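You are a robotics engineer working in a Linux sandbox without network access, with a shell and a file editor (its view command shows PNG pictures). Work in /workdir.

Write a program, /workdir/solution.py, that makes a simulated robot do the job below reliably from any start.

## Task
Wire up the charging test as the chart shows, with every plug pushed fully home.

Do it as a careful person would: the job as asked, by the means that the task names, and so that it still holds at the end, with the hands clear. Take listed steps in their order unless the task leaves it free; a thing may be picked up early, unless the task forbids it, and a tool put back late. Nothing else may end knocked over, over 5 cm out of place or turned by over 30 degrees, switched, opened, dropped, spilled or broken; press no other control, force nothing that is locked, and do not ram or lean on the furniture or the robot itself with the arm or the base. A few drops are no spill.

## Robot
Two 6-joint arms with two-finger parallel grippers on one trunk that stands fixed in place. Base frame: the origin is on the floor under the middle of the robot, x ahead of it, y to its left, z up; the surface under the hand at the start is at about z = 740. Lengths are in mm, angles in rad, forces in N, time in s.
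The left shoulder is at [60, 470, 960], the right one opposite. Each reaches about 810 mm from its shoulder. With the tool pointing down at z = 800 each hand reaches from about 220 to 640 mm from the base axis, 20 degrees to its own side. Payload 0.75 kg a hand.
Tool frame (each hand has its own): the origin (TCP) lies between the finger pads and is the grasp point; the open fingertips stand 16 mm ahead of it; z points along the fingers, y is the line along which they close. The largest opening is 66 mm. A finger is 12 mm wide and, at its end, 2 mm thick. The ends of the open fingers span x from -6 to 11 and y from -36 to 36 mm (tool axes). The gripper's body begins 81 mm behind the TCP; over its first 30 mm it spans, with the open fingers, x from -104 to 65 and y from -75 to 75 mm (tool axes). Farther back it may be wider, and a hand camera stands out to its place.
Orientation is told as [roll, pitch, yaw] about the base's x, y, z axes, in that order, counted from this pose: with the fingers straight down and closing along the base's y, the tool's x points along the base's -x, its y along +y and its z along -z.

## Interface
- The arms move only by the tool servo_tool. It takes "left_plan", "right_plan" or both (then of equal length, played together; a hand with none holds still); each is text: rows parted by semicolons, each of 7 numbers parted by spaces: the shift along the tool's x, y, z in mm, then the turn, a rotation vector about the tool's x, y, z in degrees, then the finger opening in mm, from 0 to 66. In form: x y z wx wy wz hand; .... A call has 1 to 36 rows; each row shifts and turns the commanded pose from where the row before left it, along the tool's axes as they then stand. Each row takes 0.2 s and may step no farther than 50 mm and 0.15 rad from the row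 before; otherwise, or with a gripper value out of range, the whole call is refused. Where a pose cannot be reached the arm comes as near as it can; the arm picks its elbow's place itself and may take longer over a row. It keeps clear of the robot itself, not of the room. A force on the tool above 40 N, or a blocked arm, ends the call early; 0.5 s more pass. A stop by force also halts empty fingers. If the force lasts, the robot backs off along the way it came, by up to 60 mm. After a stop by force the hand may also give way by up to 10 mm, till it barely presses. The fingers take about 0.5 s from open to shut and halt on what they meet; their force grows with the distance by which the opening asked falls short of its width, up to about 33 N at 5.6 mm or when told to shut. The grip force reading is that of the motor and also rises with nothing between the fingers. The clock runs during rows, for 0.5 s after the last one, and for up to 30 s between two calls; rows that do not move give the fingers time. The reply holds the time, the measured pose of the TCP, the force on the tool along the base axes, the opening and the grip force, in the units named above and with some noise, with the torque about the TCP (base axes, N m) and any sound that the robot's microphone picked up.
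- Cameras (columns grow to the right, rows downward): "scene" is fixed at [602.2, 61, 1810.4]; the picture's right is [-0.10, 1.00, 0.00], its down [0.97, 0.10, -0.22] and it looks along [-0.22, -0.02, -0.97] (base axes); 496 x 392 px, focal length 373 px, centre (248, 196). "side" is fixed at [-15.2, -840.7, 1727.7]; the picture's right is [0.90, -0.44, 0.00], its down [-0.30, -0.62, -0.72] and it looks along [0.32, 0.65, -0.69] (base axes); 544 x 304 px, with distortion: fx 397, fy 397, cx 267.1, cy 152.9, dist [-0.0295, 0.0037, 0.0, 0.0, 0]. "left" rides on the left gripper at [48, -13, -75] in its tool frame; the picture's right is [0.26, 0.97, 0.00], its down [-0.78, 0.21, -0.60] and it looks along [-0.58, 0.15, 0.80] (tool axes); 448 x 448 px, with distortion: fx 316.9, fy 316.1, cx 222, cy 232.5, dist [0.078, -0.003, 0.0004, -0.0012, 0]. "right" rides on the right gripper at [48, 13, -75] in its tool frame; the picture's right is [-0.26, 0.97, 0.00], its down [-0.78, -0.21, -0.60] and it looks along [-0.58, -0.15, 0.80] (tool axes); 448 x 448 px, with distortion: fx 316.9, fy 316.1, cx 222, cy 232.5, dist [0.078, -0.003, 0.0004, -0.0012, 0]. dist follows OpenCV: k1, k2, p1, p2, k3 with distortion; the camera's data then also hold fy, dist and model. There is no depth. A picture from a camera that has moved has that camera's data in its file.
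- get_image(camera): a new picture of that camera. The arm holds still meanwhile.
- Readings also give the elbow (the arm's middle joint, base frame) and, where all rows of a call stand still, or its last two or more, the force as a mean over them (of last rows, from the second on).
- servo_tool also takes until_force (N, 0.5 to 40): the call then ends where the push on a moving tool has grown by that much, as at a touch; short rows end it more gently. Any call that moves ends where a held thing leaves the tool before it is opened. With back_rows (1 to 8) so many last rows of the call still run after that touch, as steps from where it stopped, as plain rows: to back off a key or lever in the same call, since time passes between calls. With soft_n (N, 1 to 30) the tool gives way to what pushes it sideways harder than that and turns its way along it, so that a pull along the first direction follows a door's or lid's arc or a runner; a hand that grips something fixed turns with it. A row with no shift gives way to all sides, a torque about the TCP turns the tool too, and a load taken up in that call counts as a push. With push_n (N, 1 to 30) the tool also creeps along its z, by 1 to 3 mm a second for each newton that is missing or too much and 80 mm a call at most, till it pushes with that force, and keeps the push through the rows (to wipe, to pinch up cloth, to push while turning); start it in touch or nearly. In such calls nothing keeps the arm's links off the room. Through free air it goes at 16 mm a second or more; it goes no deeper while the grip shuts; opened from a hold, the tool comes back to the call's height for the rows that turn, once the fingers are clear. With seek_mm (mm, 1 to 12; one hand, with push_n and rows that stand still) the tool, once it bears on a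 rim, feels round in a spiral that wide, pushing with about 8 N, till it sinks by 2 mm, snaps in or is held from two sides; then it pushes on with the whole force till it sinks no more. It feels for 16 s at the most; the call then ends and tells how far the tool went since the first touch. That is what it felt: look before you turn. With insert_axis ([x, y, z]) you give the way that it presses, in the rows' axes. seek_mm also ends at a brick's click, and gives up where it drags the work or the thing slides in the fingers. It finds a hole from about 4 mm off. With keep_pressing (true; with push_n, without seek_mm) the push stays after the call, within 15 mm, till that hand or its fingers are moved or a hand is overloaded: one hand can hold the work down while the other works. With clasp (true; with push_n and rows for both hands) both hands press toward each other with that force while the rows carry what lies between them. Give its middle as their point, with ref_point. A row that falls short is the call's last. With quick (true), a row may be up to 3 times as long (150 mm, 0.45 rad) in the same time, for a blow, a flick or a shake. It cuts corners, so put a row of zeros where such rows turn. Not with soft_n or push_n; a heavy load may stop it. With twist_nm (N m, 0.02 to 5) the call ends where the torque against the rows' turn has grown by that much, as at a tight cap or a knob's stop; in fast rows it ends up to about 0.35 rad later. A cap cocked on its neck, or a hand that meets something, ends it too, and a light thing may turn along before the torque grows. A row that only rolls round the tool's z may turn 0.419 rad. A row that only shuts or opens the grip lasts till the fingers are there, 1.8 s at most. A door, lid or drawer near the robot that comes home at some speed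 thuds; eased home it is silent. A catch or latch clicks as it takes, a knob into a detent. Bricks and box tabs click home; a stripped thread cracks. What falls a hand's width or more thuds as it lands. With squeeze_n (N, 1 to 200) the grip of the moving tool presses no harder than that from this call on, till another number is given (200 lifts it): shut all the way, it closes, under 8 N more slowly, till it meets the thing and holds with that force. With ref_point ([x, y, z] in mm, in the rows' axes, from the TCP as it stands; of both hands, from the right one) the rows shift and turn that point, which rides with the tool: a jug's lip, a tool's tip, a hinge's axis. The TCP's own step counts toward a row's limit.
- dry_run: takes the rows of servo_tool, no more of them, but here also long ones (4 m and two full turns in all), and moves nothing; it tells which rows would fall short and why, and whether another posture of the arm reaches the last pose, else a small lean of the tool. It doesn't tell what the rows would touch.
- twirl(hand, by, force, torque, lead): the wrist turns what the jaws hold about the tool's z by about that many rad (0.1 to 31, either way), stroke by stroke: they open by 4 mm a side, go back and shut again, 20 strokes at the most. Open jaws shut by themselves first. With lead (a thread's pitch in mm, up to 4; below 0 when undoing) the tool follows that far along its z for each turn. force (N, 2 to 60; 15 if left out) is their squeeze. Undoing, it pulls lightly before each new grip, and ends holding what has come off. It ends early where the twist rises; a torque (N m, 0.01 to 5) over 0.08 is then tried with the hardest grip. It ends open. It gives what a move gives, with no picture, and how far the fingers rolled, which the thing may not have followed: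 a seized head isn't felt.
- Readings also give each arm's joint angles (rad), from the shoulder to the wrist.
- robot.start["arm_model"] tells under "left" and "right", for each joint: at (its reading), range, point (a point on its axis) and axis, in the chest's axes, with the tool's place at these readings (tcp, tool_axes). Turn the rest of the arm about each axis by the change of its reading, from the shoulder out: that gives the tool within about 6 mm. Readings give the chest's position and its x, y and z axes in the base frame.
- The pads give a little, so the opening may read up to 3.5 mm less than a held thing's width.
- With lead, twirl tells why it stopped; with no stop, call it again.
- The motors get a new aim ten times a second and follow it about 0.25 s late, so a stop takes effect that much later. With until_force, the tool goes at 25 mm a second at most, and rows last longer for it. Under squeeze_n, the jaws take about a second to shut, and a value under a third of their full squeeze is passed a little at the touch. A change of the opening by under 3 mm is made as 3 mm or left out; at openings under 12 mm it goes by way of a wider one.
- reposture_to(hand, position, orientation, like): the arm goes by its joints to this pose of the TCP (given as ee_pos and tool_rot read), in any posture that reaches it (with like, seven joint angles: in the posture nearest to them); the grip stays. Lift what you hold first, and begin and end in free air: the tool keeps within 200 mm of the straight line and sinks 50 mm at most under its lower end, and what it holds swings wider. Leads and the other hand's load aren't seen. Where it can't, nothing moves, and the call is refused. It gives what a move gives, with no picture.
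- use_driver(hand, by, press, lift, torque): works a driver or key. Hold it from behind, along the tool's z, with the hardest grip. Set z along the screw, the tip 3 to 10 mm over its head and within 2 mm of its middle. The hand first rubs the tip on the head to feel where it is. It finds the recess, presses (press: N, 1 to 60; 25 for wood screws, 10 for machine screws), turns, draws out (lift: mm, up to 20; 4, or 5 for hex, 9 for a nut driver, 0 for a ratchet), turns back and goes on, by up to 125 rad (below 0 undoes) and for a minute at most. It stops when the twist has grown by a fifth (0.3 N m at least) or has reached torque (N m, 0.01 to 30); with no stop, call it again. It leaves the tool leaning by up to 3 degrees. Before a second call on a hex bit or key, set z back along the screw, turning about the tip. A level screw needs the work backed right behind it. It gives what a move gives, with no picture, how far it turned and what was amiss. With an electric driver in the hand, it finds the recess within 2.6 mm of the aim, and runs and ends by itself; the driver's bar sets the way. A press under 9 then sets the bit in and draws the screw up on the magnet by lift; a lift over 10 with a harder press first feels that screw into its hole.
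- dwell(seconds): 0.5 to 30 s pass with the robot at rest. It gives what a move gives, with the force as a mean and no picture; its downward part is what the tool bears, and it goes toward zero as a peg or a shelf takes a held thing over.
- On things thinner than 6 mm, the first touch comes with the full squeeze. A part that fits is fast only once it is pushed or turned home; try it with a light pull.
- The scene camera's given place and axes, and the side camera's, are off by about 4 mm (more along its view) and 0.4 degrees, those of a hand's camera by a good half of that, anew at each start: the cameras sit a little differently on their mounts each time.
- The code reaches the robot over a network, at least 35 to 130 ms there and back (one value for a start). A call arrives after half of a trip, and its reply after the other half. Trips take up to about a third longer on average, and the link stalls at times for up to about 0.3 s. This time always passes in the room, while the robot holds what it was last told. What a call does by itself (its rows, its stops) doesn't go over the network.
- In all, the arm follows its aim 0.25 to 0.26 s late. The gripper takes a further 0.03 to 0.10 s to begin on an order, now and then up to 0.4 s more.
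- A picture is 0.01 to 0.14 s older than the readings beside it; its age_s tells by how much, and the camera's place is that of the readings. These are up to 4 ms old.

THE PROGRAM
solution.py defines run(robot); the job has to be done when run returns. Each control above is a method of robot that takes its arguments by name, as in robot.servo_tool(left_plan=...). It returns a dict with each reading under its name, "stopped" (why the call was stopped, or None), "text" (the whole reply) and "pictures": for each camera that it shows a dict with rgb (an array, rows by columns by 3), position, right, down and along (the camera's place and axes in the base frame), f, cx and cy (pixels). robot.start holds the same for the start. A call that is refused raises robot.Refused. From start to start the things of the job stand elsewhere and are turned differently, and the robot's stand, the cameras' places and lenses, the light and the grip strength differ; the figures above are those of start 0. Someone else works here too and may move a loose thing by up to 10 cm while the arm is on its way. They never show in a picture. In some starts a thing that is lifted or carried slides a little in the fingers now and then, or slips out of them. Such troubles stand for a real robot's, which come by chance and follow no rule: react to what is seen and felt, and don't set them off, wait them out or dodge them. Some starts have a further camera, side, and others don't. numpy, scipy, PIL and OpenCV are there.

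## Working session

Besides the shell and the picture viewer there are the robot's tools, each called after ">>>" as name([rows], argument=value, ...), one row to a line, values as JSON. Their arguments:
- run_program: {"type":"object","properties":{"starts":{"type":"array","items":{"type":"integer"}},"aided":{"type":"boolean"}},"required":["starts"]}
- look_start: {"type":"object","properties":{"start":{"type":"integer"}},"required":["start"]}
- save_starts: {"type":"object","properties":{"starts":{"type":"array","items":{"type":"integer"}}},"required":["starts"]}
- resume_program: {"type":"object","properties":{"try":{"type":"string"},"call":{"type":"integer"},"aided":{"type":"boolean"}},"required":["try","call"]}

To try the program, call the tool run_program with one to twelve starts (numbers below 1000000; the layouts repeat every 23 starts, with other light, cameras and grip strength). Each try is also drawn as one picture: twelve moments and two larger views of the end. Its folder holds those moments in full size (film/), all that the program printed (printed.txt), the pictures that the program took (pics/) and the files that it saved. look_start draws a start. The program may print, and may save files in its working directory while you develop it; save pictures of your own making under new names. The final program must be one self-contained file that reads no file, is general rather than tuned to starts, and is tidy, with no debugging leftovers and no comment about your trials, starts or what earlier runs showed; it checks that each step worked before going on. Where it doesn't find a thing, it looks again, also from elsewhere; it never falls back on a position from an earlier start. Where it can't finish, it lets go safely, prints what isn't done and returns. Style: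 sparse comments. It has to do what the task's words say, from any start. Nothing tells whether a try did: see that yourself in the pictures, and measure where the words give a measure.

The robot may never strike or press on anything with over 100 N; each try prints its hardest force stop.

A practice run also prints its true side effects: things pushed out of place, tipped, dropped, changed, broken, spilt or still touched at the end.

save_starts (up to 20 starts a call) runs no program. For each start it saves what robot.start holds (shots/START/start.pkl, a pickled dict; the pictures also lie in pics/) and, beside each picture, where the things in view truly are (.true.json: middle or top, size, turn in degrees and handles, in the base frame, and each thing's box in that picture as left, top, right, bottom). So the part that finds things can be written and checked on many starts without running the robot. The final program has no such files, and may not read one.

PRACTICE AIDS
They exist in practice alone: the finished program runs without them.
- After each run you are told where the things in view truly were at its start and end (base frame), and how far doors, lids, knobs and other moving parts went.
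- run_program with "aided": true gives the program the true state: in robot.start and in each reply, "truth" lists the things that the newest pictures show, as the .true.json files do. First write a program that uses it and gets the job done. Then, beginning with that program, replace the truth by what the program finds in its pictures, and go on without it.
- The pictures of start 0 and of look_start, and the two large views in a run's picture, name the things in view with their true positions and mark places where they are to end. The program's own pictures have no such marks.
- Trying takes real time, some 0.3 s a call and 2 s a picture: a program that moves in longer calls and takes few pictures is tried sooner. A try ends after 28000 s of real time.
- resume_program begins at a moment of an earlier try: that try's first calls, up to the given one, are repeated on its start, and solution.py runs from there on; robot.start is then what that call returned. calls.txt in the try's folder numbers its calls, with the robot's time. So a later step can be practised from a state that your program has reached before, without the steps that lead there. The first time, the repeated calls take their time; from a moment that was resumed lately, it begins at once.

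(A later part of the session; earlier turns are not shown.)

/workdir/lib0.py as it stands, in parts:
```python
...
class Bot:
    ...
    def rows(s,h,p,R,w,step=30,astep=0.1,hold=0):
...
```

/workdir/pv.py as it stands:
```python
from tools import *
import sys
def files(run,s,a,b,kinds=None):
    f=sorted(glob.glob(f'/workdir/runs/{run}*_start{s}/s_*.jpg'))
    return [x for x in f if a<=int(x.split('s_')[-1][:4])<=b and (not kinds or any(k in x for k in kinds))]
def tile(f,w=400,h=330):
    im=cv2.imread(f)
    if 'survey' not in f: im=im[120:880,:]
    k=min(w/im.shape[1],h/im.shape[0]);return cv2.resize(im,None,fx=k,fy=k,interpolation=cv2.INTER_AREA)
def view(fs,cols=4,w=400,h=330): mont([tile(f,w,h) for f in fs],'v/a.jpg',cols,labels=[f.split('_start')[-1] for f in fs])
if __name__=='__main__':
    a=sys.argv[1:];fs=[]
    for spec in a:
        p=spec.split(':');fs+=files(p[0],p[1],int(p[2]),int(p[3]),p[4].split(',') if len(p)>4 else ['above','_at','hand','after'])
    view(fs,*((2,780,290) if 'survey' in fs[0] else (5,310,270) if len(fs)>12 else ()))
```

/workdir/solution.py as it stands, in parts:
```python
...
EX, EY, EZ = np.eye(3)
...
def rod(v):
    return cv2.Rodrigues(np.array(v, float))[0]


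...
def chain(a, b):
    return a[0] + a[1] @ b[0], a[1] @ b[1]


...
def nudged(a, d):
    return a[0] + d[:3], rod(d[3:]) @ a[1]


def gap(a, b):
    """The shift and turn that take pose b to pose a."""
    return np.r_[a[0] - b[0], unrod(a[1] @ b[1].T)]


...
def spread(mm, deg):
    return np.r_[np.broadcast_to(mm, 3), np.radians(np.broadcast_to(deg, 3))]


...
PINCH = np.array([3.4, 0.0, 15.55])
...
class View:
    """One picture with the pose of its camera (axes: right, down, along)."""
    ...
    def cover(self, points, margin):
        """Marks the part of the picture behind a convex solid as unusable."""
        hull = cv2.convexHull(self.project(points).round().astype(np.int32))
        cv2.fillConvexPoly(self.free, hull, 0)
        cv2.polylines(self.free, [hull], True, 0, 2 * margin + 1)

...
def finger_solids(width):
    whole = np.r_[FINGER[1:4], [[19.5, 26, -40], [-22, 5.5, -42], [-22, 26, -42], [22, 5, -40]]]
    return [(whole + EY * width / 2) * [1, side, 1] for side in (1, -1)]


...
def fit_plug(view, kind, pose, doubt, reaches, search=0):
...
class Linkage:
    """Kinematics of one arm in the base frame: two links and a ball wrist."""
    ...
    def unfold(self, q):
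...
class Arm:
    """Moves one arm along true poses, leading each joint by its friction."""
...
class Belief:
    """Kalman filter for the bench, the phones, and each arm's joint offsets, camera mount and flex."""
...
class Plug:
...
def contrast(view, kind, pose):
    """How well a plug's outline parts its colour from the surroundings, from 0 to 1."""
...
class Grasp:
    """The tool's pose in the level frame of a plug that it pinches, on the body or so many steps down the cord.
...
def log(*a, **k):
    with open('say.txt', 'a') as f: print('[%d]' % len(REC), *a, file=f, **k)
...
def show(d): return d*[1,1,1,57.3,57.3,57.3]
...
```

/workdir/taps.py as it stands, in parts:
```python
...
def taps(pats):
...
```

View /workdir/v/a.jpg

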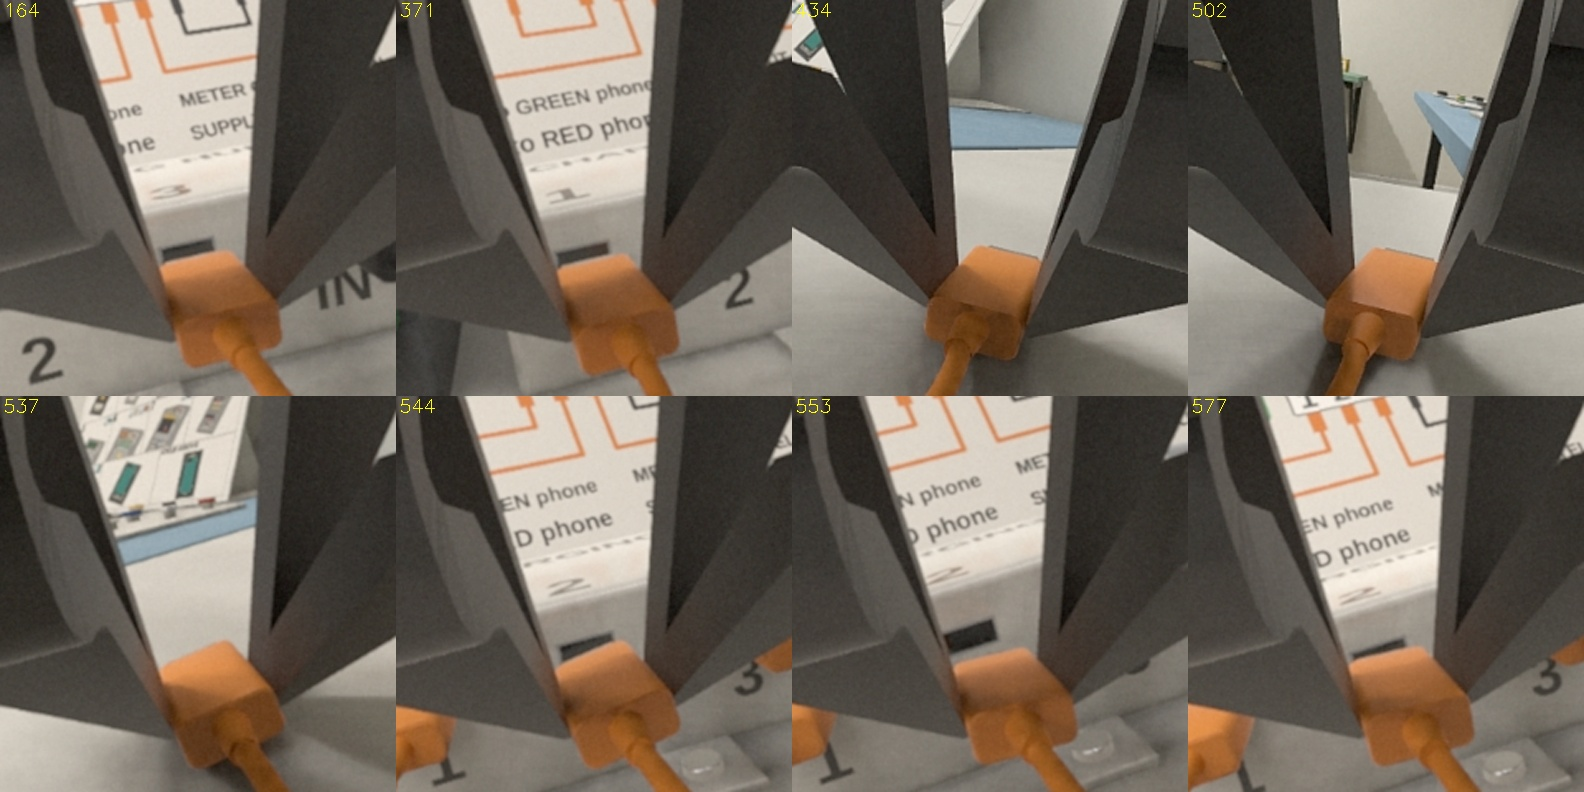

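```bash
cd /workdir && cat > q21.py <<'E'
import sys,re,glob,pickle,numpy as np,time
import solution as S
from solution import *
S.log=lambda *a,**k:None
def cases(run):
    L=pickle.load(open(run+'/log.pkl','rb'));out=[]
    for l in open(run+'/say.txt'):
        m=re.match(r'\[(\d+)\] pick (\w+) (\w+) .*?\((-?\d+), (\d), (-?\d+), ([\d.]+), (\d+)\)',l)
        if m: arm,kind,how=m[2],m[3],(int(m[4]),int(m[5]),int(m[6]))
        m=re.match(r'\[(\d+)\]\s+hand (\S+)',l)
        if m: out.append((int(m[1]),arm,kind,how,float(m[2])))
    return L,out
def setup(L,i,arm,kind,how):
    r=L[i];v=View(r['pictures'][arm]);mount=nudged(r['mount'][arm],r['x'][Belief.MOUNT[arm]])
    v.pose=mount;w=r['width'][arm]
    for s in finger_solids(w): v.cover(s,4)
    g=Grasp(Plug(kind,(np.zeros(3),np.eye(3))),*how)
    v.pose=chain(g.pose,mount)
    return v,w
if __name__=='__main__':
  for spec in sys.argv[1:]:
    run,a,b=spec.split(':');L,C=cases('runs/'+run)
    for i,arm,kind,how,sh in C:
        if not int(a)<=i<=int(b) or kind=='round': continue
        v,w=setup(L,i,arm,kind,how);res=[];t=time.time()
        for roll in (-16,-8,0,8,16):
            p,_,share=fit_plug(v,kind,(np.zeros(3),rod(EX*math.radians(roll))),np.diag(spread([1.5,0.6,1.2],[4,4,2])**2),(10,6,4,3,2,2))
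            res.append((share,contrast(v,kind,p),show(gap(p,(np.zeros(3),np.eye(3))))))
        print(i,kind,w,sh,' | '.join('%.2f %.2f r%.0f'%(s,c,d[3]) for s,c,d in res),max(res,key=lambda r:r[0])[2].round(1),'%.2f'%(time.time()-t))
E
python3 q21.py 027_start10:100:650 027_start19:400:510
```

```text
124 narrow 12.0 1.0 0.80 0.00 r-12 | 1.00 0.00 r-3 | 1.00 0.00 r-0 | 1.00 0.00 r2 | 0.81 0.00 r9 [-0.8  0.1 -0.7 -2.6  0.5  0.4] 0.30
130 narrow 11.8 1.0 0.95 0.00 r-6 | 1.00 0.00 r-2 | 1.00 0.00 r-0 | 1.00 0.00 r1 | 1.00 0.00 r4 [-0.5 -0.1 -0.9 -2.1 -1.3 -0.8] 0.27
132 narrow 11.8 1.0 0.72 0.00 r-11 | 0.95 0.00 r-3 | 1.00 0.00 r0 | 1.00 0.00 r3 | 0.90 0.00 r6 [ 0.1 -0.1 -1.1  0.4 -2.9  0.1] 0.29
157 wide 15.8 0.87 0.83 0.89 r-3 | 0.92 0.90 r-1 | 0.91 0.90 r-0 | 0.87 0.91 r2 | 0.76 0.86 r6 [-0.5  0.1  0.5 -1.4  0.  -0.1] 0.26
162 wide 15.8 0.91 0.69 0.00 r-9 | 0.92 0.93 r-2 | 0.87 0.00 r-0 | 0.96 0.00 r2 | 0.71 0.88 r7 [-0.5 -0.1  0.1  1.9  0.6  0.2] 0.27
164 wide 15.8 1.0 0.83 0.77 r-5 | 1.00 0.00 r-1 | 1.00 0.00 r0 | 1.00 0.00 r1 | 0.96 0.81 r3 [-0.4 -0.1  0.2 -0.6  0.6  0.2] 0.27
174 wide 15.8 0.91 0.88 0.00 r-3 | 0.92 0.77 r-1 | 0.87 0.78 r-0 | 0.96 0.00 r1 | 0.88 0.80 r3 [-0.4 -0.   0.   1.2  0.2 -0.5] 0.28
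181 wide 15.8 0.83 0.71 0.77 r-5 | 0.91 0.00 r-1 | 0.91 0.00 r1 | 0.92 0.83 r2 | 0.92 0.82 r3 [-0.4 -0.1  0.   2.  -0.1  0.2] 0.26
217 narrow 12.0 0.83 0.76 0.00 r-12 | 0.89 0.00 r-6 | 1.00 0.00 r1 | 1.00 0.00 r3 | 0.80 0.00 r9 [-0.4  0.1 -0.2  0.9 -1.3  1.7] 0.25
223 narrow 11.8 0.88 0.81 0.00 r-12 | 0.94 0.00 r-4 | 0.81 0.00 r1 | 0.94 0.00 r6 | 0.72 0.00 r11 [-0.  -0.1  0.4  5.8 -2.2  0.4] 0.27
225 narrow 11.8 0.94 0.89 0.00 r-8 | 1.00 0.00 r-3 | 1.00 0.00 r-0 | 1.00 0.00 r2 | 0.68 0.00 r9 [ 0.1  0.1  0.5 -2.6 -1.8 -0.2] 0.25
254 wide 16.0 0.92 0.92 0.00 r-2 | 0.96 0.92 r-0 | 1.00 0.93 r0 | 0.96 0.93 r1 | 0.96 0.00 r4 [-0.4  0.2  0.3  0.3  0.6  0.4] 0.26
259 wide 16.0 1.0 0.91 0.00 r-1 | 0.91 0.00 r0 | 1.00 0.00 r1 | 0.96 0.00 r2 | 0.96 0.00 r3 [0.5 0.1 0.4 1.1 0.1 0.3] 0.26
261 wide 16.0 1.0 1.00 0.00 r-0 | 1.00 0.00 r0 | 1.00 0.00 r0 | 1.00 0.00 r1 | 1.00 0.00 r2 [ 0.3  0.1  0.5 -0.4  0.6  0.5] 0.28
301 narrow 12.0 0.88 0.85 0.00 r-7 | 0.82 0.00 r-2 | 1.00 0.00 r0 | 1.00 0.00 r2 | 0.90 0.00 r7 [-0.9 -0.3 -0.5  0.1 -3.4  0.7] 0.26
307 narrow 11.8 0.83 0.95 0.00 r-7 | 1.00 0.00 r-2 | 1.00 0.00 r0 | 1.00 0.00 r2 | 0.90 0.00 r9 [-1.  -0.4 -0.6 -2.5 -5.1 -0.1] 0.30
309 narrow 11.8 1.0 0.89 0.00 r-6 | 1.00 0.00 r-2 | 1.00 0.00 r0 | 1.00 0.00 r2 | 0.94 0.00 r8 [-1.1 -0.3 -0.6 -2.4 -3.5  0.1] 0.28
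318 narrow 11.8 1.0 0.95 0.00 r-6 | 1.00 0.00 r-2 | 1.00 0.00 r-0 | 1.00 0.00 r2 | 0.83 0.00 r9 [-0.9 -0.2 -0.8 -2.1 -3.4 -0.1] 0.27
327 narrow 11.8 1.0 1.00 0.00 r-6 | 1.00 0.00 r-2 | 1.00 0.00 r-0 | 1.00 0.00 r2 | 0.83 0.00 r8 [-0.6 -0.3 -1.  -5.8 -4.  -0.6] 0.26
336 narrow 11.8 1.0 1.00 0.00 r-5 | 1.00 0.00 r-2 | 1.00 0.00 r0 | 1.00 0.00 r2 | 0.82 0.00 r8 [-0.7 -0.3 -1.  -4.9 -5.5 -0.8] 0.26
364 wide 15.8 0.92 0.84 0.88 r-3 | 1.00 0.91 r-1 | 1.00 0.91 r-0 | 0.88 0.90 r2 | 0.76 0.85 r8 [-1.6  0.2 -0.1 -1.   0.1  0.5] 0.26
369 wide 16.0 0.92 0.54 0.79 r-9 | 0.84 0.93 r-2 | 0.84 0.93 r1 | 0.84 0.93 r2 | 0.58 0.86 r7 [-0.5  0.1 -0.8 -1.6  0.4 -0.2] 0.26
371 wide 16.0 0.96 0.58 0.72 r-9 | 0.96 0.87 r0 | 1.00 0.87 r1 | 0.96 0.87 r2 | 0.92 0.87 r3 [-1.1  0.1 -0.7  0.8 -0.3  0.4] 0.26
381 wide 15.8 0.92 0.52 0.70 r-9 | 0.96 0.85 r-0 | 0.96 0.86 r1 | 0.96 0.86 r2 | 0.96 0.85 r3 [-1.1  0.1 -0.6 -0.3  0.   0.1] 0.27
389 wide 15.8 0.84 0.80 0.81 r-3 | 0.88 0.86 r-0 | 0.88 0.86 r0 | 0.92 0.87 r2 | 0.88 0.86 r4 [-1.1  0.  -0.7  1.9 -0.4  0.4] 0.29
396 wide 15.8 0.88 0.68 0.77 r-6 | 0.92 0.85 r-1 | 0.88 0.87 r1 | 0.96 0.87 r2 | 0.96 0.86 r3 [-1.3  0.  -0.7  2.4 -0.4  0.3] 0.29
434 wide 16.0 1.0 0.92 0.97 r-2 | 0.96 0.97 r0 | 0.96 0.97 r1 | 0.96 0.97 r1 | 1.00 0.00 r3 [ 0.3 -0.4  0.3  2.7 -0.8  0.1] 0.28
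469 narrow 12.0 1.0 0.96 0.99 r-3 | 1.00 0.99 r-1 | 1.00 0.98 r0 | 1.00 0.98 r2 | 1.00 0.97 r5 [-1.4 -0.2 -1.2 -1.4 -0.7  0.8] 0.28
475 narrow 11.8 0.96 0.69 0.89 r-11 | 0.96 0.98 r-4 | 1.00 0.98 r-0 | 0.92 0.98 r2 | 0.81 0.97 r7 [-2.2 -0.4 -0.8 -0.5 -2.6  0.2] 0.27
477 narrow 11.8 0.92 0.92 0.97 r-7 | 1.00 0.99 r-2 | 0.96 0.99 r0 | 0.96 0.99 r2 | 0.92 0.98 r5 [-2.  -0.4 -1.  -2.4 -3.  -0.2] 0.26
502 wide 16.0 1.0 0.96 0.96 r-3 | 0.96 0.00 r-1 | 1.00 0.00 r0 | 1.00 0.00 r1 | 1.00 0.00 r2 [ 0.1 -0.7  0.2  0.3 -0.3 -0. ] 0.26
537 wide 17.0 0.72 1.00 0.90 r-12 | 0.96 0.90 r-11 | 0.77 0.88 r-7 | 0.50 0.68 r4 | 0.42 0.54 r13 [ -0.2  -0.2   0.3 -12.2  -0.1  -1. ] 0.26
542 wide 17.0 0.68 0.96 0.91 r-11 | 0.92 0.91 r-10 | 0.88 0.90 r-8 | 0.50 0.69 r4 | 0.35 0.58 r12 [ -0.1  -0.3   0.2 -10.9   0.3  -1. ] 0.28
544 wide 17.0 0.5 0.96 0.80 r-11 | 0.96 0.81 r-11 | 0.96 0.81 r-10 | 0.88 0.81 r-8 | 0.28 0.53 r13 [ -0.2  -0.2   0.2 -11.3  -0.2  -1. ] 0.46
553 wide 16.0 0.72 0.88 0.82 r-3 | 0.88 0.82 r-2 | 0.80 0.81 r-1 | 0.83 0.00 r1 | 0.43 0.75 r8 [-0.3 -0.3 -0.2 -2.8  2.  -1.9] 0.26
562 wide 15.8 0.71 0.92 0.64 r-2 | 0.92 0.64 r-1 | 0.87 0.65 r-0 | 0.83 0.00 r1 | 0.79 0.58 r3 [-0.2 -0.2 -0.2 -2.   1.6 -1.8] 0.28
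569 wide 15.8 0.78 0.84 0.66 r-4 | 0.85 0.68 r-2 | 0.83 0.65 r-0 | 0.78 0.00 r2 | 0.67 0.57 r4 [-0.4  0.  -0.2 -1.6 -0.1 -2.3] 0.25
577 wide 15.8 0.78 0.92 0.71 r-2 | 0.92 0.70 r-2 | 0.88 0.68 r-0 | 0.84 0.67 r0 | 0.81 0.71 r2 [-0.3 -0.2 -0.2 -2.4  0.  -1.9] 0.25
584 wide 15.8 0.85 0.92 0.73 r-2 | 0.92 0.72 r-1 | 0.92 0.72 r-1 | 0.84 0.69 r1 | 0.75 0.67 r3 [-0.4 -0.3 -0.1 -2.  -0.2 -2. ] 0.26
591 wide 15.8 0.81 0.93 0.73 r-2 | 0.92 0.71 r-1 | 0.92 0.71 r-1 | 0.84 0.70 r0 | 0.85 0.73 r3 [-0.3 -0.2 -0.2 -2.2 -0.1 -1.9] 0.27
598 wide 15.8 0.77 0.93 0.75 r-2 | 0.92 0.72 r-1 | 0.92 0.72 r-1 | 0.92 0.71 r0 | 0.84 0.74 r3 [-0.3 -0.2 -0.2 -2.1 -0.2 -2. ] 0.25
643 wide 17.0 0.27 0.26 0.36 r-16 | 0.29 0.48 r-3 | 0.79 0.70 r9 | 0.83 0.71 r11 | 0.83 0.71 r13 [ 0.7 -0.7  0.7 11.  10.3  0.5] 0.26
402 wide 16.0 1.0 1.00 0.97 r-1 | 1.00 0.97 r-0 | 1.00 0.00 r0 | 1.00 0.00 r1 | 1.00 0.00 r2 [-0.4  0.3  0.4 -0.8 -0.3  1. ] 0.28
433 wide 17.3 0.52 0.89 0.94 r-15 | 0.96 0.95 r-13 | 0.84 0.90 r-9 | 0.42 0.00 r4 | 0.23 0.46 r13 [ -0.   -0.    0.3 -12.8   1.8  -0.6] 0.28
438 wide 17.3 0.5 0.93 0.92 r-14 | 0.92 0.92 r-13 | 0.92 0.89 r-11 | 0.42 0.61 r5 | 0.28 0.47 r14 [  0.1  -0.1   0.4 -14.    2.2  -0.6] 0.27
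440 wide 17.3 0.52 1.00 0.79 r-13 | 1.00 0.78 r-12 | 1.00 0.78 r-11 | 0.76 0.77 r-8 | 0.28 0.49 r13 [  0.1  -0.    0.4 -13.2   1.5  -0.5] 0.29
449 wide 17.3 0.5 0.96 0.81 r-14 | 1.00 0.81 r-12 | 0.96 0.83 r-11 | 0.52 0.64 r3 | 0.28 0.48 r13 [  0.   -0.    0.4 -12.5   1.5  -0.5] 0.28
458 wide 17.0 0.5 1.00 0.82 r-13 | 1.00 0.82 r-12 | 1.00 0.82 r-11 | 0.59 0.70 r1 | 0.36 0.51 r12 [  0.1  -0.1   0.4 -13.2   1.8  -0.8] 0.27
467 wide 17.0 0.54 1.00 0.82 r-13 | 0.96 0.83 r-12 | 0.92 0.82 r-11 | 0.55 0.72 r0 | 0.28 0.50 r13 [ -0.   -0.1   0.4 -12.5   1.3  -1.1] 0.27
476 wide 17.0 0.54 1.00 0.81 r-12 | 1.00 0.81 r-11 | 1.00 0.81 r-11 | 0.81 0.78 r-6 | 0.21 0.48 r13 [  0.2  -0.1   0.3 -11.8   1.2  -0.4] 0.28
484 wide 17.0 0.5 1.00 0.82 r-12 | 1.00 0.82 r-11 | 1.00 0.82 r-11 | 0.92 0.81 r-8 | 0.36 0.52 r12 [  0.1  -0.1   0.4 -11.9   1.1  -0.6] 0.26
491 wide 17.0 0.71 1.00 0.83 r-11 | 1.00 0.83 r-11 | 1.00 0.83 r-10 | 0.88 0.81 r-7 | 0.29 0.52 r13 [  0.1  -0.    0.4 -11.3   1.3  -1.1] 0.26
498 wide 16.7 0.67 1.00 0.83 r-11 | 1.00 0.82 r-10 | 1.00 0.82 r-10 | 0.96 0.82 r-8 | 0.35 0.55 r12 [  0.1  -0.1   0.3 -11.    1.1  -1. ] 0.27
```

```bash
cd /workdir && cat > q22.py <<'E'
import sys,pickle,numpy as np
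from taps import taps
from solution import *
np.set_printoptions(precision=1,suppress=True,linewidth=200,sign=' ')
T=taps(sys.argv[1:]);Ls={};rows=[]
for j,t in enumerate(T):
    if not t['press']: continue
    if t['run'] not in Ls:
        L=pickle.load(open('runs/%s/log.pkl'%t['run'],'rb'));Ls={t['run']:([r.get('aim') for r in L],L[0])}
    aims,st=Ls[t['run']];lk=Linkage(st['arm_model'][t['arm']],np.array(st['chest position']));q=aims[t['i']][t['arm']][1]
    pose,pts,axes=lk.unfold(q);J=np.cross(axes,pose[0]+pose[1]@PINCH+EX*22-pts);C=J.T@(J/Arm.STIFFNESS[:,None])/1000
    d=-C[:,0]/C[0,0]
    last=next((u for u in T[j:] if u['hit'] and u['press']),None)
    if not last or last['sock']!=t['sock'] or last['run']!=t['run'] or len(last['press'])<2: continue
    c=last['press'][-2];e=t['touch'][-1]+t['aim'];depth=2+3*(len(t['touch'])-1)+t['aim'][0]
    rows.append((t['hit'],t['kind'],t['arm'][0],d[1],d[2],depth-e[0],*(t['lined']+t['aim']-c)[1:],*(e-c)[1:],*(e-t['aim'])[1:],*c[1:],t['n']))
for hit in (0,1):
    for r in rows:
        if r[0]==hit and r[1]!='round': print('HIT ' if hit else 'miss',r[1][0],r[2],r[-1],'d',np.array(r[3:5]),'blocked %.1f'%r[5],'lined',np.array(r[6:8]),'touch',np.array(r[8:10]),'c',np.array(r[12:14]))
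R=np.array([r[3:] for r in rows])
for k in (0,1):
    A=np.c_[R[:,k]*R[:,2],R[:,k],np.ones(len(R))];w=np.linalg.lstsq(A,R[:,7+k],rcond=None)[0];print('drift fit',w.round(2).tolist(),np.std(R[:,7+k]-A@w).round(2),np.std(R[:,7+k]).round(2))
    A=np.c_[R[:,k],np.ones(len(R))];w=np.linalg.lstsq(A,R[:,9+k],rcond=None)[0];print('centre fit',w.round(2).tolist(),np.std(R[:,9+k]-A@w).round(2))
E
python3 q22.py 027
```

```text
miss w l 0 d [-0.8 -0.3] blocked 2.5 lined [ 0.6 -0.4] touch [-2.1 -1.4] c [-1.   0.1]
miss w r 0 d [ 0.8 -0.4] blocked 2.1 lined [ 0.7  1.1] touch [ 2.3  0.3] c [-0.6 -1.2]
miss w r 1 d [ 0.8 -0.4] blocked 1.2 lined [ 0.6  1.2] touch [ 2.  -0.5] c [-0.6 -1.2]
miss n l 0 d [-0.8 -0.4] blocked 2.8 lined [ 2.8  2. ] touch [-1.8  2.7] c [-2.3 -2.1]
miss n l 1 d [-0.8 -0.4] blocked 1.4 lined [ 1.2  3. ] touch [-0.7  1.9] c [-2.3 -2.1]
miss w r 0 d [ 0.8 -0.3] blocked 2.8 lined [ 1.5 -0.2] touch [ 2.8 -1.4] c [-0.6  0.2]
miss w r 1 d [ 0.8 -0.3] blocked 1.6 lined [ 0.6 -1. ] touch [ 2. -1.] c [-0.6  0.2]
miss w r 2 d [ 0.8 -0.3] blocked 1.2 lined [ 1.  -1.4] touch [ 2.9 -1.8] c [-0.6  0.2]
miss w l 0 d [-0.7 -0.3] blocked 1.7 lined [ 0.9 -0.8] touch [-1.7 -1. ] c [-0.3  0.8]
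miss w l 1 d [-0.7 -0.3] blocked 1.0 lined [-0.1 -0.1] touch [-1.3 -1. ] c [-0.3  0.8]
miss w l 2 d [-0.7 -0.3] blocked 3.8 lined [-0.2 -1.5] touch [-1.2 -2.8] c [-0.3  0.8]
miss n l 0 d [-0.7 -0.6] blocked 1.6 lined [ 0.3  0.2] touch [-1.1  0.2] c [-0.7  0.2]
miss w r 0 d [ 0.8 -0.4] blocked 2.7 lined [ 1.8  1.2] touch [ 3.2 -1. ] c [-1.2 -0.4]
miss w r 0 d [ 0.8 -0.3] blocked 1.0 lined [ 0.9 -2.8] touch [ 2.5  0.8] c [-0.3  0.8]
miss w r 1 d [ 0.8 -0.3] blocked 0.9 lined [ 0.1 -1. ] touch [ 0.4 -0.1] c [-0.3  0.8]
miss w r 2 d [ 0.8 -0.3] blocked 1.9 lined [-0.5 -0.7] touch [ 2.  -0.3] c [-0.3  0.8]
miss w r 3 d [ 0.8 -0.3] blocked 2.5 lined [ 1.  1.] touch [ 2.5 -0.1] c [-0.3  0.8]
miss w r 4 d [ 0.8 -0.3] blocked 1.6 lined [ 1.7 -1.2] touch [ 2.4  0.1] c [-0.3  0.8]
miss w r 5 d [ 0.8 -0.3] blocked 1.2 lined [-1.3 -0.5] touch [ 0.8 -0.2] c [-0.3  0.8]
miss w r 6 d [ 0.8 -0.3] blocked 2.0 lined [-0.1 -2.8] touch [ 1.7 -4.2] c [-0.3  0.8]
miss w l 0 d [-0.7 -0.2] blocked 2.2 lined [ 0.6 -0.9] touch [-2.3 -0.5] c [-0.   0.8]
miss n l 0 d [-0.4 -0.6] blocked 3.5 lined [ 0.5  1.5] touch [ 1.  -2.6] c [-0.4 -0. ]
miss n l 1 d [-0.4 -0.6] blocked 1.8 lined [ 0.5 -0.5] touch [ 1.6 -2.9] c [-0.4 -0. ]
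miss n r 0 d [ 0.6 -0.5] blocked 3.7 lined [-0.2 -1. ] touch [ 3.7 -2.9] c [-0.3  0.9]
miss n r 1 d [ 0.6 -0.5] blocked 1.6 lined [-0.5 -1.5] touch [ 1.3 -0.4] c [-0.3  0.9]
miss n r 2 d [ 0.6 -0.5] blocked 1.2 lined [ 0.1 -2. ] touch [ 2.4 -2.7] c [-0.3  0.9]
miss n l 0 d [-0.6 -0.6] blocked 1.9 lined [ 1.1  1. ] touch [-1.7 -0.6] c [-0.9 -0.3]
miss n l 1 d [-0.6 -0.6] blocked 1.0 lined [ 0.7 -0.8] touch [-1.3 -1. ] c [-0.9 -0.3]
HIT  w r 0 d [ 0.7 -0.7] blocked 1.4 lined [ 0.1  1. ] touch [ 1.2 -0.2] c [-0.  -0.5]
HIT  n r 0 d [ 0.5 -0.9] blocked 1.5 lined [-0.1  0.1] touch [ 0.9 -0.3] c [ 0.5 -0.3]
HIT  w l 0 d [-0.8 -0.3] blocked 2.4 lined [ 0.8 -0.6] touch [-0.7 -0.2] c [-1.2  0.2]
HIT  n r 0 d [ 0.8 -0.6] blocked 1.1 lined [ 0.6 -0. ] touch [ 0.7 -0.5] c [-0.6 -0.5]
HIT  w l 0 d [-0.8 -0.4] blocked 2.0 lined [ 0.5 -0.1] touch [-0.8 -0.4] c [-0.7  0.3]
HIT  n l 0 d [-0.8 -0.5] blocked 1.5 lined [ 0.9 -0.8] touch [-0.2 -0.3] c [-1.3  0.2]
HIT  n l 0 d [-0.5 -0.6] blocked 1.7 lined [ 0.4 -0.1] touch [-0.4 -0.1] c [-0.8  0.3]
HIT  w l 1 d [-0.8 -0.3] blocked 0.9 lined [ 0.1  2.9] touch [ 0.   0.2] c [-1.   0.1]
HIT  n r 0 d [ 0.6 -0.8] blocked 2.2 lined [-0.   0.3] touch [ 0.7  0.1] c [-0.2 -0.6]
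HIT  w r 2 d [ 0.8 -0.4] blocked 1.0 lined [ 0.4  0.2] touch [ 1.7 -0.1] c [-0.6 -1.2]
HIT  n r 0 d [ 0.2 -1. ] blocked 2.2 lined [ 0.4 -0.1] touch [ 0.1 -0.2] c [-0.1 -0.4]
HIT  w r 0 d [ 0.5 -0.9] blocked 1.4 lined [ 0.6  1.1] touch [ 0.7  0.2] c [-0.5 -1.1]
HIT  n l 2 d [-0.8 -0.4] blocked 0.9 lined [ 1.8  1.8] touch [ 0.8  0.6] c [-2.3 -2.1]
HIT  w r 3 d [ 0.8 -0.3] blocked 1.0 lined [ 0.9  1.3] touch [ 1.4  0.9] c [-0.6  0.2]
HIT  n l 0 d [-0.6 -0.5] blocked 2.1 lined [ 1.1  0.4] touch [-0.4  0.2] c [-0.8 -0.9]
HIT  w r 0 d [ 0.5 -0.7] blocked 2.3 lined [ 1.   1.1] touch [ 1.7 -0.2] c [-1.  -0.6]
HIT  n r 0 d [ 0.3 -0.8] blocked 1.3 lined [-0.   1.2] touch [ 0.8 -0.4] c [-0.4 -0.7]
HIT  w r 0 d [ 0.7 -0.3] blocked 1.4 lined [ 0.2  2.6] touch [ 0.5  0.4] c [-0.6 -1. ]
HIT  n r 0 d [ 0.7 -0.6] blocked 1.6 lined [ 0.7 -0. ] touch [ 0.1 -0.2] c [-0.5 -0.6]
HIT  w l 3 d [-0.7 -0.3] blocked 1.3 lined [ 1.   0.2] touch [-0.3 -0.3] c [-0.3  0.8]
HIT  n l 0 d [-0.6 -0.4] blocked 2.9 lined [ 0.6  0.2] touch [-0.9  0. ] c [-0.9 -0.1]
HIT  w l 0 d [-0.7 -0.3] blocked 2.0 lined [ 0.7  0.2] touch [-0.1  0. ] c [-0.3 -0.1]
HIT  n l 1 d [-0.7 -0.6] blocked 1.0 lined [ 1.4 -0.3] touch [-1.  0.] c [-0.7  0.2]
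HIT  n r 0 d [ 0.7 -0.8] blocked 1.9 lined [ 1.   0.3] touch [ 1.1  0.1] c [-0.5  0.1]
HIT  w r 1 d [ 0.8 -0.4] blocked 1.2 lined [ 0.8  1.8] touch [ 0.9 -0.1] c [-1.2 -0.4]
HIT  n r 0 d [ 0.1 -0.7] blocked 2.4 lined [ 0.6 -0.4] touch [-0.7 -1. ] c [-0.4  0.4]
HIT  w r 0 d [ 0.5 -0.9] blocked 2.5 lined [ 1.1  0.1] touch [ 1.2 -0.1] c [-0.8 -0.6]
HIT  w r 0 d [ 0.8 -0.3] blocked 2.1 lined [ 1.4  0.2] touch [ 2.1  0. ] c [-0.6 -0.5]
HIT  n l 0 d [-0.8 -0.3] blocked 0.8 lined [ 1.5 -2.3] touch [-1.  -0.4] c [-0.4  1.1]
HIT  n l 0 d [-0.8 -0.5] blocked 0.9 lined [-0.   0.2] touch [-1.5 -0.2] c [-0.1 -0.1]
HIT  w r 7 d [ 0.8 -0.3] blocked 1.8 lined [ 0.2  0.4] touch [ 1.3  0. ] c [-0.3  0.8]
HIT  w r 0 d [ 0.7 -0.6] blocked 1.4 lined [ 1.1  0.3] touch [ 0.3 -0.6] c [-0.2 -1.4]
HIT  n r 0 d [ 0.4 -0.8] blocked 1.6 lined [-2.2 -0.7] touch [ 0.4 -0.5] c [ 0.5  1. ]
HIT  w l 1 d [-0.7 -0.2] blocked 1.0 lined [-0.5  0.4] touch [-1.  -0.2] c [-0.   0.8]
HIT  n r 0 d [ 0.5 -0.5] blocked 3.0 lined [-0.  -0.3] touch [ 0.7  0.1] c [ 0.2 -0. ]
HIT  w l 0 d [-0.7 -0.3] blocked 1.7 lined [ 0.5  0.7] touch [-1.1  0.1] c [-0.1 -0.2]
HIT  n l 0 d [-0.7 -0.4] blocked 2.8 lined [ 0.5 -2.1] touch [-1.1 -1.4] c [-0.1  1.2]
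HIT  w l 0 d [-0.7 -0.3] blocked 2.0 lined [-0.5 -0.2] touch [-1.4 -0. ] c [ 0.7  0.5]
HIT  n l 2 d [-0.4 -0.6] blocked 1.1 lined [ 0.4 -0.6] touch [-0.7 -0.7] c [-0.4 -0. ]
HIT  w r 0 d [ 0.7 -0.4] blocked 3.1 lined [ 0.1  0.9] touch [ 1.7  0. ] c [-0.7 -0.6]
HIT  n r 3 d [ 0.6 -0.5] blocked 1.1 lined [ 0.4  0.6] touch [ 1.1 -0.3] c [-0.3  0.9]
HIT  w l 0 d [-0.7 -0.3] blocked 2.9 lined [ 1.5  0.3] touch [-0.3  0.3] c [-0.9 -0.9]
HIT  n r 0 d [ 0.6 -0.3] blocked 0.9 lined [ 0.3  0.5] touch [ 2.1 -0.1] c [-0.8 -1.4]
HIT  n l 2 d [-0.6 -0.6] blocked 1.3 lined [ 1.  -1.6] touch [-0.6 -0.4] c [-0.9 -0.3]
HIT  w l 0 d [-0.7 -0.5] blocked 1.0 lined [-0.2  0.3] touch [-0.6 -0.2] c [ 0. -1.]
HIT  n l 0 d [-0.3 -0.8] blocked 1.1 lined [-0.6  0.2] touch [-0.   0.1] c [ 0.3 -0.4]
HIT  w l 0 d [-0.8 -0.4] blocked 1.0 lined [-0.3  0.3] touch [-1.1  0.2] c [ 0.1 -0.8]
drift fit [0.29, 1.25, -0.23] 0.85 1.48
centre fit [0.18, -0.51] 0.51
drift fit [0.61, -0.25, 0.0] 0.74 0.78
centre fit [0.57, 0.12] 0.76
```

```bash
cd /workdir && grep -n "def sheet" -A6 rep.py; python3 pv.py 027:10:630:905:above,_at; ls runs/027_start10/s_0[6-9]*survey*
```

```text
28:def sheet(ims,cols,out='v/m.jpg'):
29-    ims=list(ims)+[ims[0]*0]*(-len(ims)%cols)
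30-    cv2.imwrite(out,np.vstack([np.hstack(ims[i:i+cols]) for i in range(0,len(ims),cols)]))
31-
32-def quiet(): S.log=lambda *a,**k:None
33-def pics(R): return [i for i,r in enumerate(R.L) if i and r['pictures']]
34-def seen(R,i):
runs/027_start10/s_0631_survey.jpg
runs/027_start10/s_0664_survey.jpg
runs/027_start10/s_0690_survey.jpg
runs/027_start10/s_0722_survey.jpg
runs/027_start10/s_0754_survey.jpg
runs/027_start10/s_0791_survey.jpg
runs/027_start10/s_0813_survey.jpg
runs/027_start10/s_0836_survey.jpg
runs/027_start10/s_0867_survey.jpg
runs/027_start10/s_0898_survey.jpg
```

View /workdir/v/a.jpg

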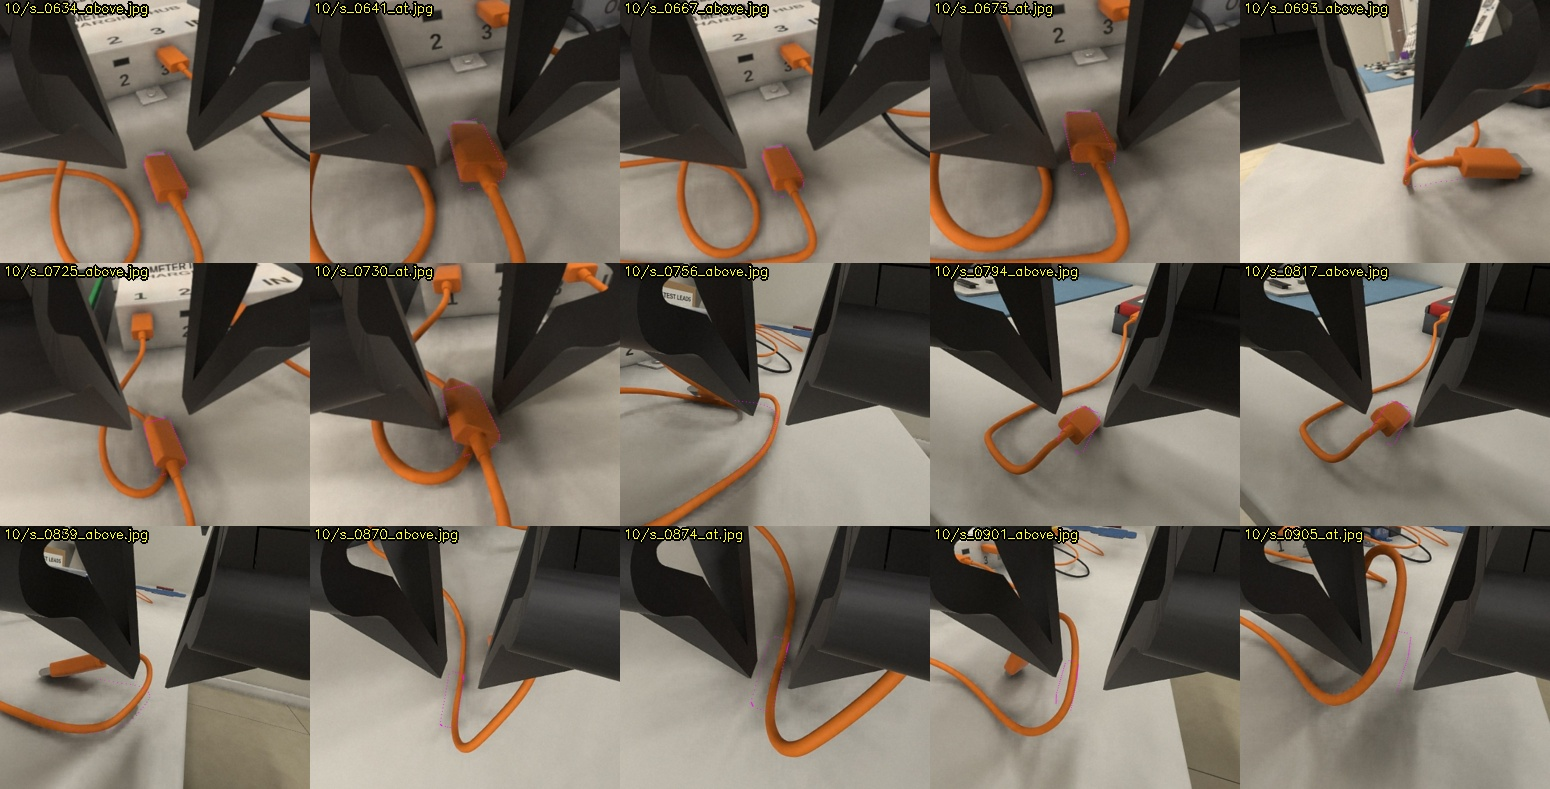

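```bash
cd /workdir && cat q6.py; sed -n 1,60p rep.py; python3 - <<'E'
import pickle,numpy as np
from solution import *
L=pickle.load(open('runs/027_start10/log.pkl','rb'));st=L[0]
print(Linkage(st['arm_model']['right'],np.array(st['chest position'])).limits.T, Linkage(st['arm_model']['right'],np.array(st['chest position'])).links)
E
```

```text
from off import *
import sys
ims=[]
for spec in sys.argv[1:]:
    run,*calls=spec.split(':');R=Rep(run)
    for i in map(int,calls):
        quiet();job=job_at(R,i);t0=time.time()
        S.log=lambda *a,**k:print('   ',*a) if not str(a[0]).startswith(('   cand','  lead')) else None
        print(run,i,sorted(job.cell.seated))
        if os.environ.get('F'):
            for l in S.CHART: job.failures[l]=int(os.environ['F'])
        try:
            m=job.choose();way=m.way;plug=way.grasp.plug
            print('    PICK',m.socket,m.home,'%.1f'%m.cost,way.arm.name,plug.kind,plug.pose[0],way.grasp.how,'mess %.1f cost %.1f'%(way.grasp.mess,way.cost),'out',way.out[0]-plug.pose[0],'goal',way.goal[0],round(S.heading(way.goal[1]),1),m.landing and (m.landing.plug.pose[0],round(np.degrees(S.heading(m.landing.plug.pose[1])))),[p[0].round() for p in m.via])
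            im=job.survey.im.copy();f=lambda P:((np.array(P)[:,:2]-S.Layer.CORNER)[:,::-1]).astype(np.int32)
            cv2.polylines(im,[f([plug.pose[0],*[p[0] for p in m.via],way.goal[0]])],False,(0,0,255),1)
            if m.landing: mark(im,m.landing.plug)
            im=np.ascontiguousarray(im[::-1,::-1][10:350,90:1030]);im=cv2.resize(im,None,fx=.8,fy=.8,interpolation=cv2.INTER_AREA);cv2.putText(im,'%s %d'%(run[-7:],i),(3,16),0,.55,(0,0,255),2);ims.append(im)
        except S.Trouble as t: print('    TROUBLE',t)
        print('    time %.1f'%(time.time()-t0))
if ims: sheet(ims,2,'v/a.jpg')
from tools import *
import solution as S
np.set_printoptions(linewidth=220, suppress=True, precision=2)
S.log=lambda *a,**k:print(*a,**k)
class Rep:
    def __init__(s,run):
        s.L=log(run);s.start=s.L[0];s.cell=S.Cell(s);s.B=s.cell.belief
        for h,arm in s.cell.arms.items(): arm.mount=S.find_mount(S.View(s.start['pictures'][h]),arm.mount,arm.width)[0]
    def at(s,i):
        r=s.L[i];s.B.x=r['x'].copy()
        if r.get('doubt') is not None: s.B.doubt=r['doubt'].copy()
        j=i
        while 'left_ee_pos' not in s.L[j]: j-=1
        for h,a in s.cell.arms.items():
            a.read(s.L[j])
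            if 'mount' in r: a.mount=r['mount'][h]
        if r['pictures']:
            h=list(r['pictures'])[0];v=S.View(r['pictures'][h])
            if h in S.HANDS: return s.cell.arms[h],s.cell.frame(s.cell.arms[h],v)
def draw(v,pts=(),scale=2,crop=None):
    im=cv2.resize(v.rgb[...,::-1],None,fx=scale,fy=scale,interpolation=cv2.INTER_CUBIC)
    for k,P in enumerate(pts):
        if len(P):
            for u in v.project(np.array(P)): cv2.circle(im,tuple(int(x) for x in ((u+.5)*scale-.5)*16),14,[(255,0,255),(0,255,0),(255,255,0),(0,0,255)][k%4],-1,cv2.LINE_AA,4)
    if crop:
        c=v.project(np.array(pts[0])).mean(0)*scale;im=cv2.getRectSubPix(im,(crop,crop),tuple(map(float,c)))
    return np.ascontiguousarray(im[::-1,::-1])
def sheet(ims,cols,out='v/m.jpg'):
    ims=list(ims)+[ims[0]*0]*(-len(ims)%cols)
    cv2.imwrite(out,np.vstack([np.hstack(ims[i:i+cols]) for i in range(0,len(ims),cols)]))

def quiet(): S.log=lambda *a,**k:None
def pics(R): return [i for i,r in enumerate(R.L) if i and r['pictures']]
def seen(R,i):
    arm,v=R.at(i);v.share=R.B.absorb(v,arm);return v
def true_plugs(things,row):
    out=[]
    for t in things:
        if 'plug' in t['name']:
            k=t['name'].split()[0];R=S.turn(np.radians(t['yaw']+90));out.append((k,(np.array(t['centre'])-row-R[:,0]*S.PLUGS[k][2]/2,R),t['tilt'],t['foot_top_z']))
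    return out
def rowof(s): return np.array([537,0,740.])+rowoff(s)
def path(p):
    trail,i,L=p;out=[]
    for place,par in trail[::-1]: out.append(place[i]);i=par[i]
    return np.array(out)
def mosaic(sv):
    b=sv.quality.argmax(0)
    return (np.take_along_axis(np.array([l.flat for l in sv.layers]),b[None,...,None],0)[0]*(sv.quality.max(0)>0)[...,None]).clip(0,255).astype(np.uint8)[...,::-1].copy()
def mark(im,p):
    for q in [p]:
        c=np.array([[1,1],[1,-1],[-1,-1],[-1,1]])*q.half[:2];c=np.r_[c[:1],[[q.half[0]+q.nose,0]],c[1:]]@q.pose[1][:2,:2].T+q.pose[0][:2]
        cv2.polylines(im,[((c-S.Layer.CORNER)[:,::-1]*16).astype(np.int32)],True,{'wide':(255,0,0),'narrow':(0,160,0),'round':(0,0,255)}[q.kind],1,cv2.LINE_AA,4)
[[-3.05 -1.82  0.03 -3.05 -1.83 -3.05]
 [ 3.05  1.22  3.11  3.05  2.2   3.05]] [[  0.     0.     0.  ]
 [ 59.57  -0.   300.04]
 [  0.     0.   300.  ]
 [  0.     0.     0.  ]
 [  0.     0.   199.74]
 [  0.     0.     0.  ]]
```

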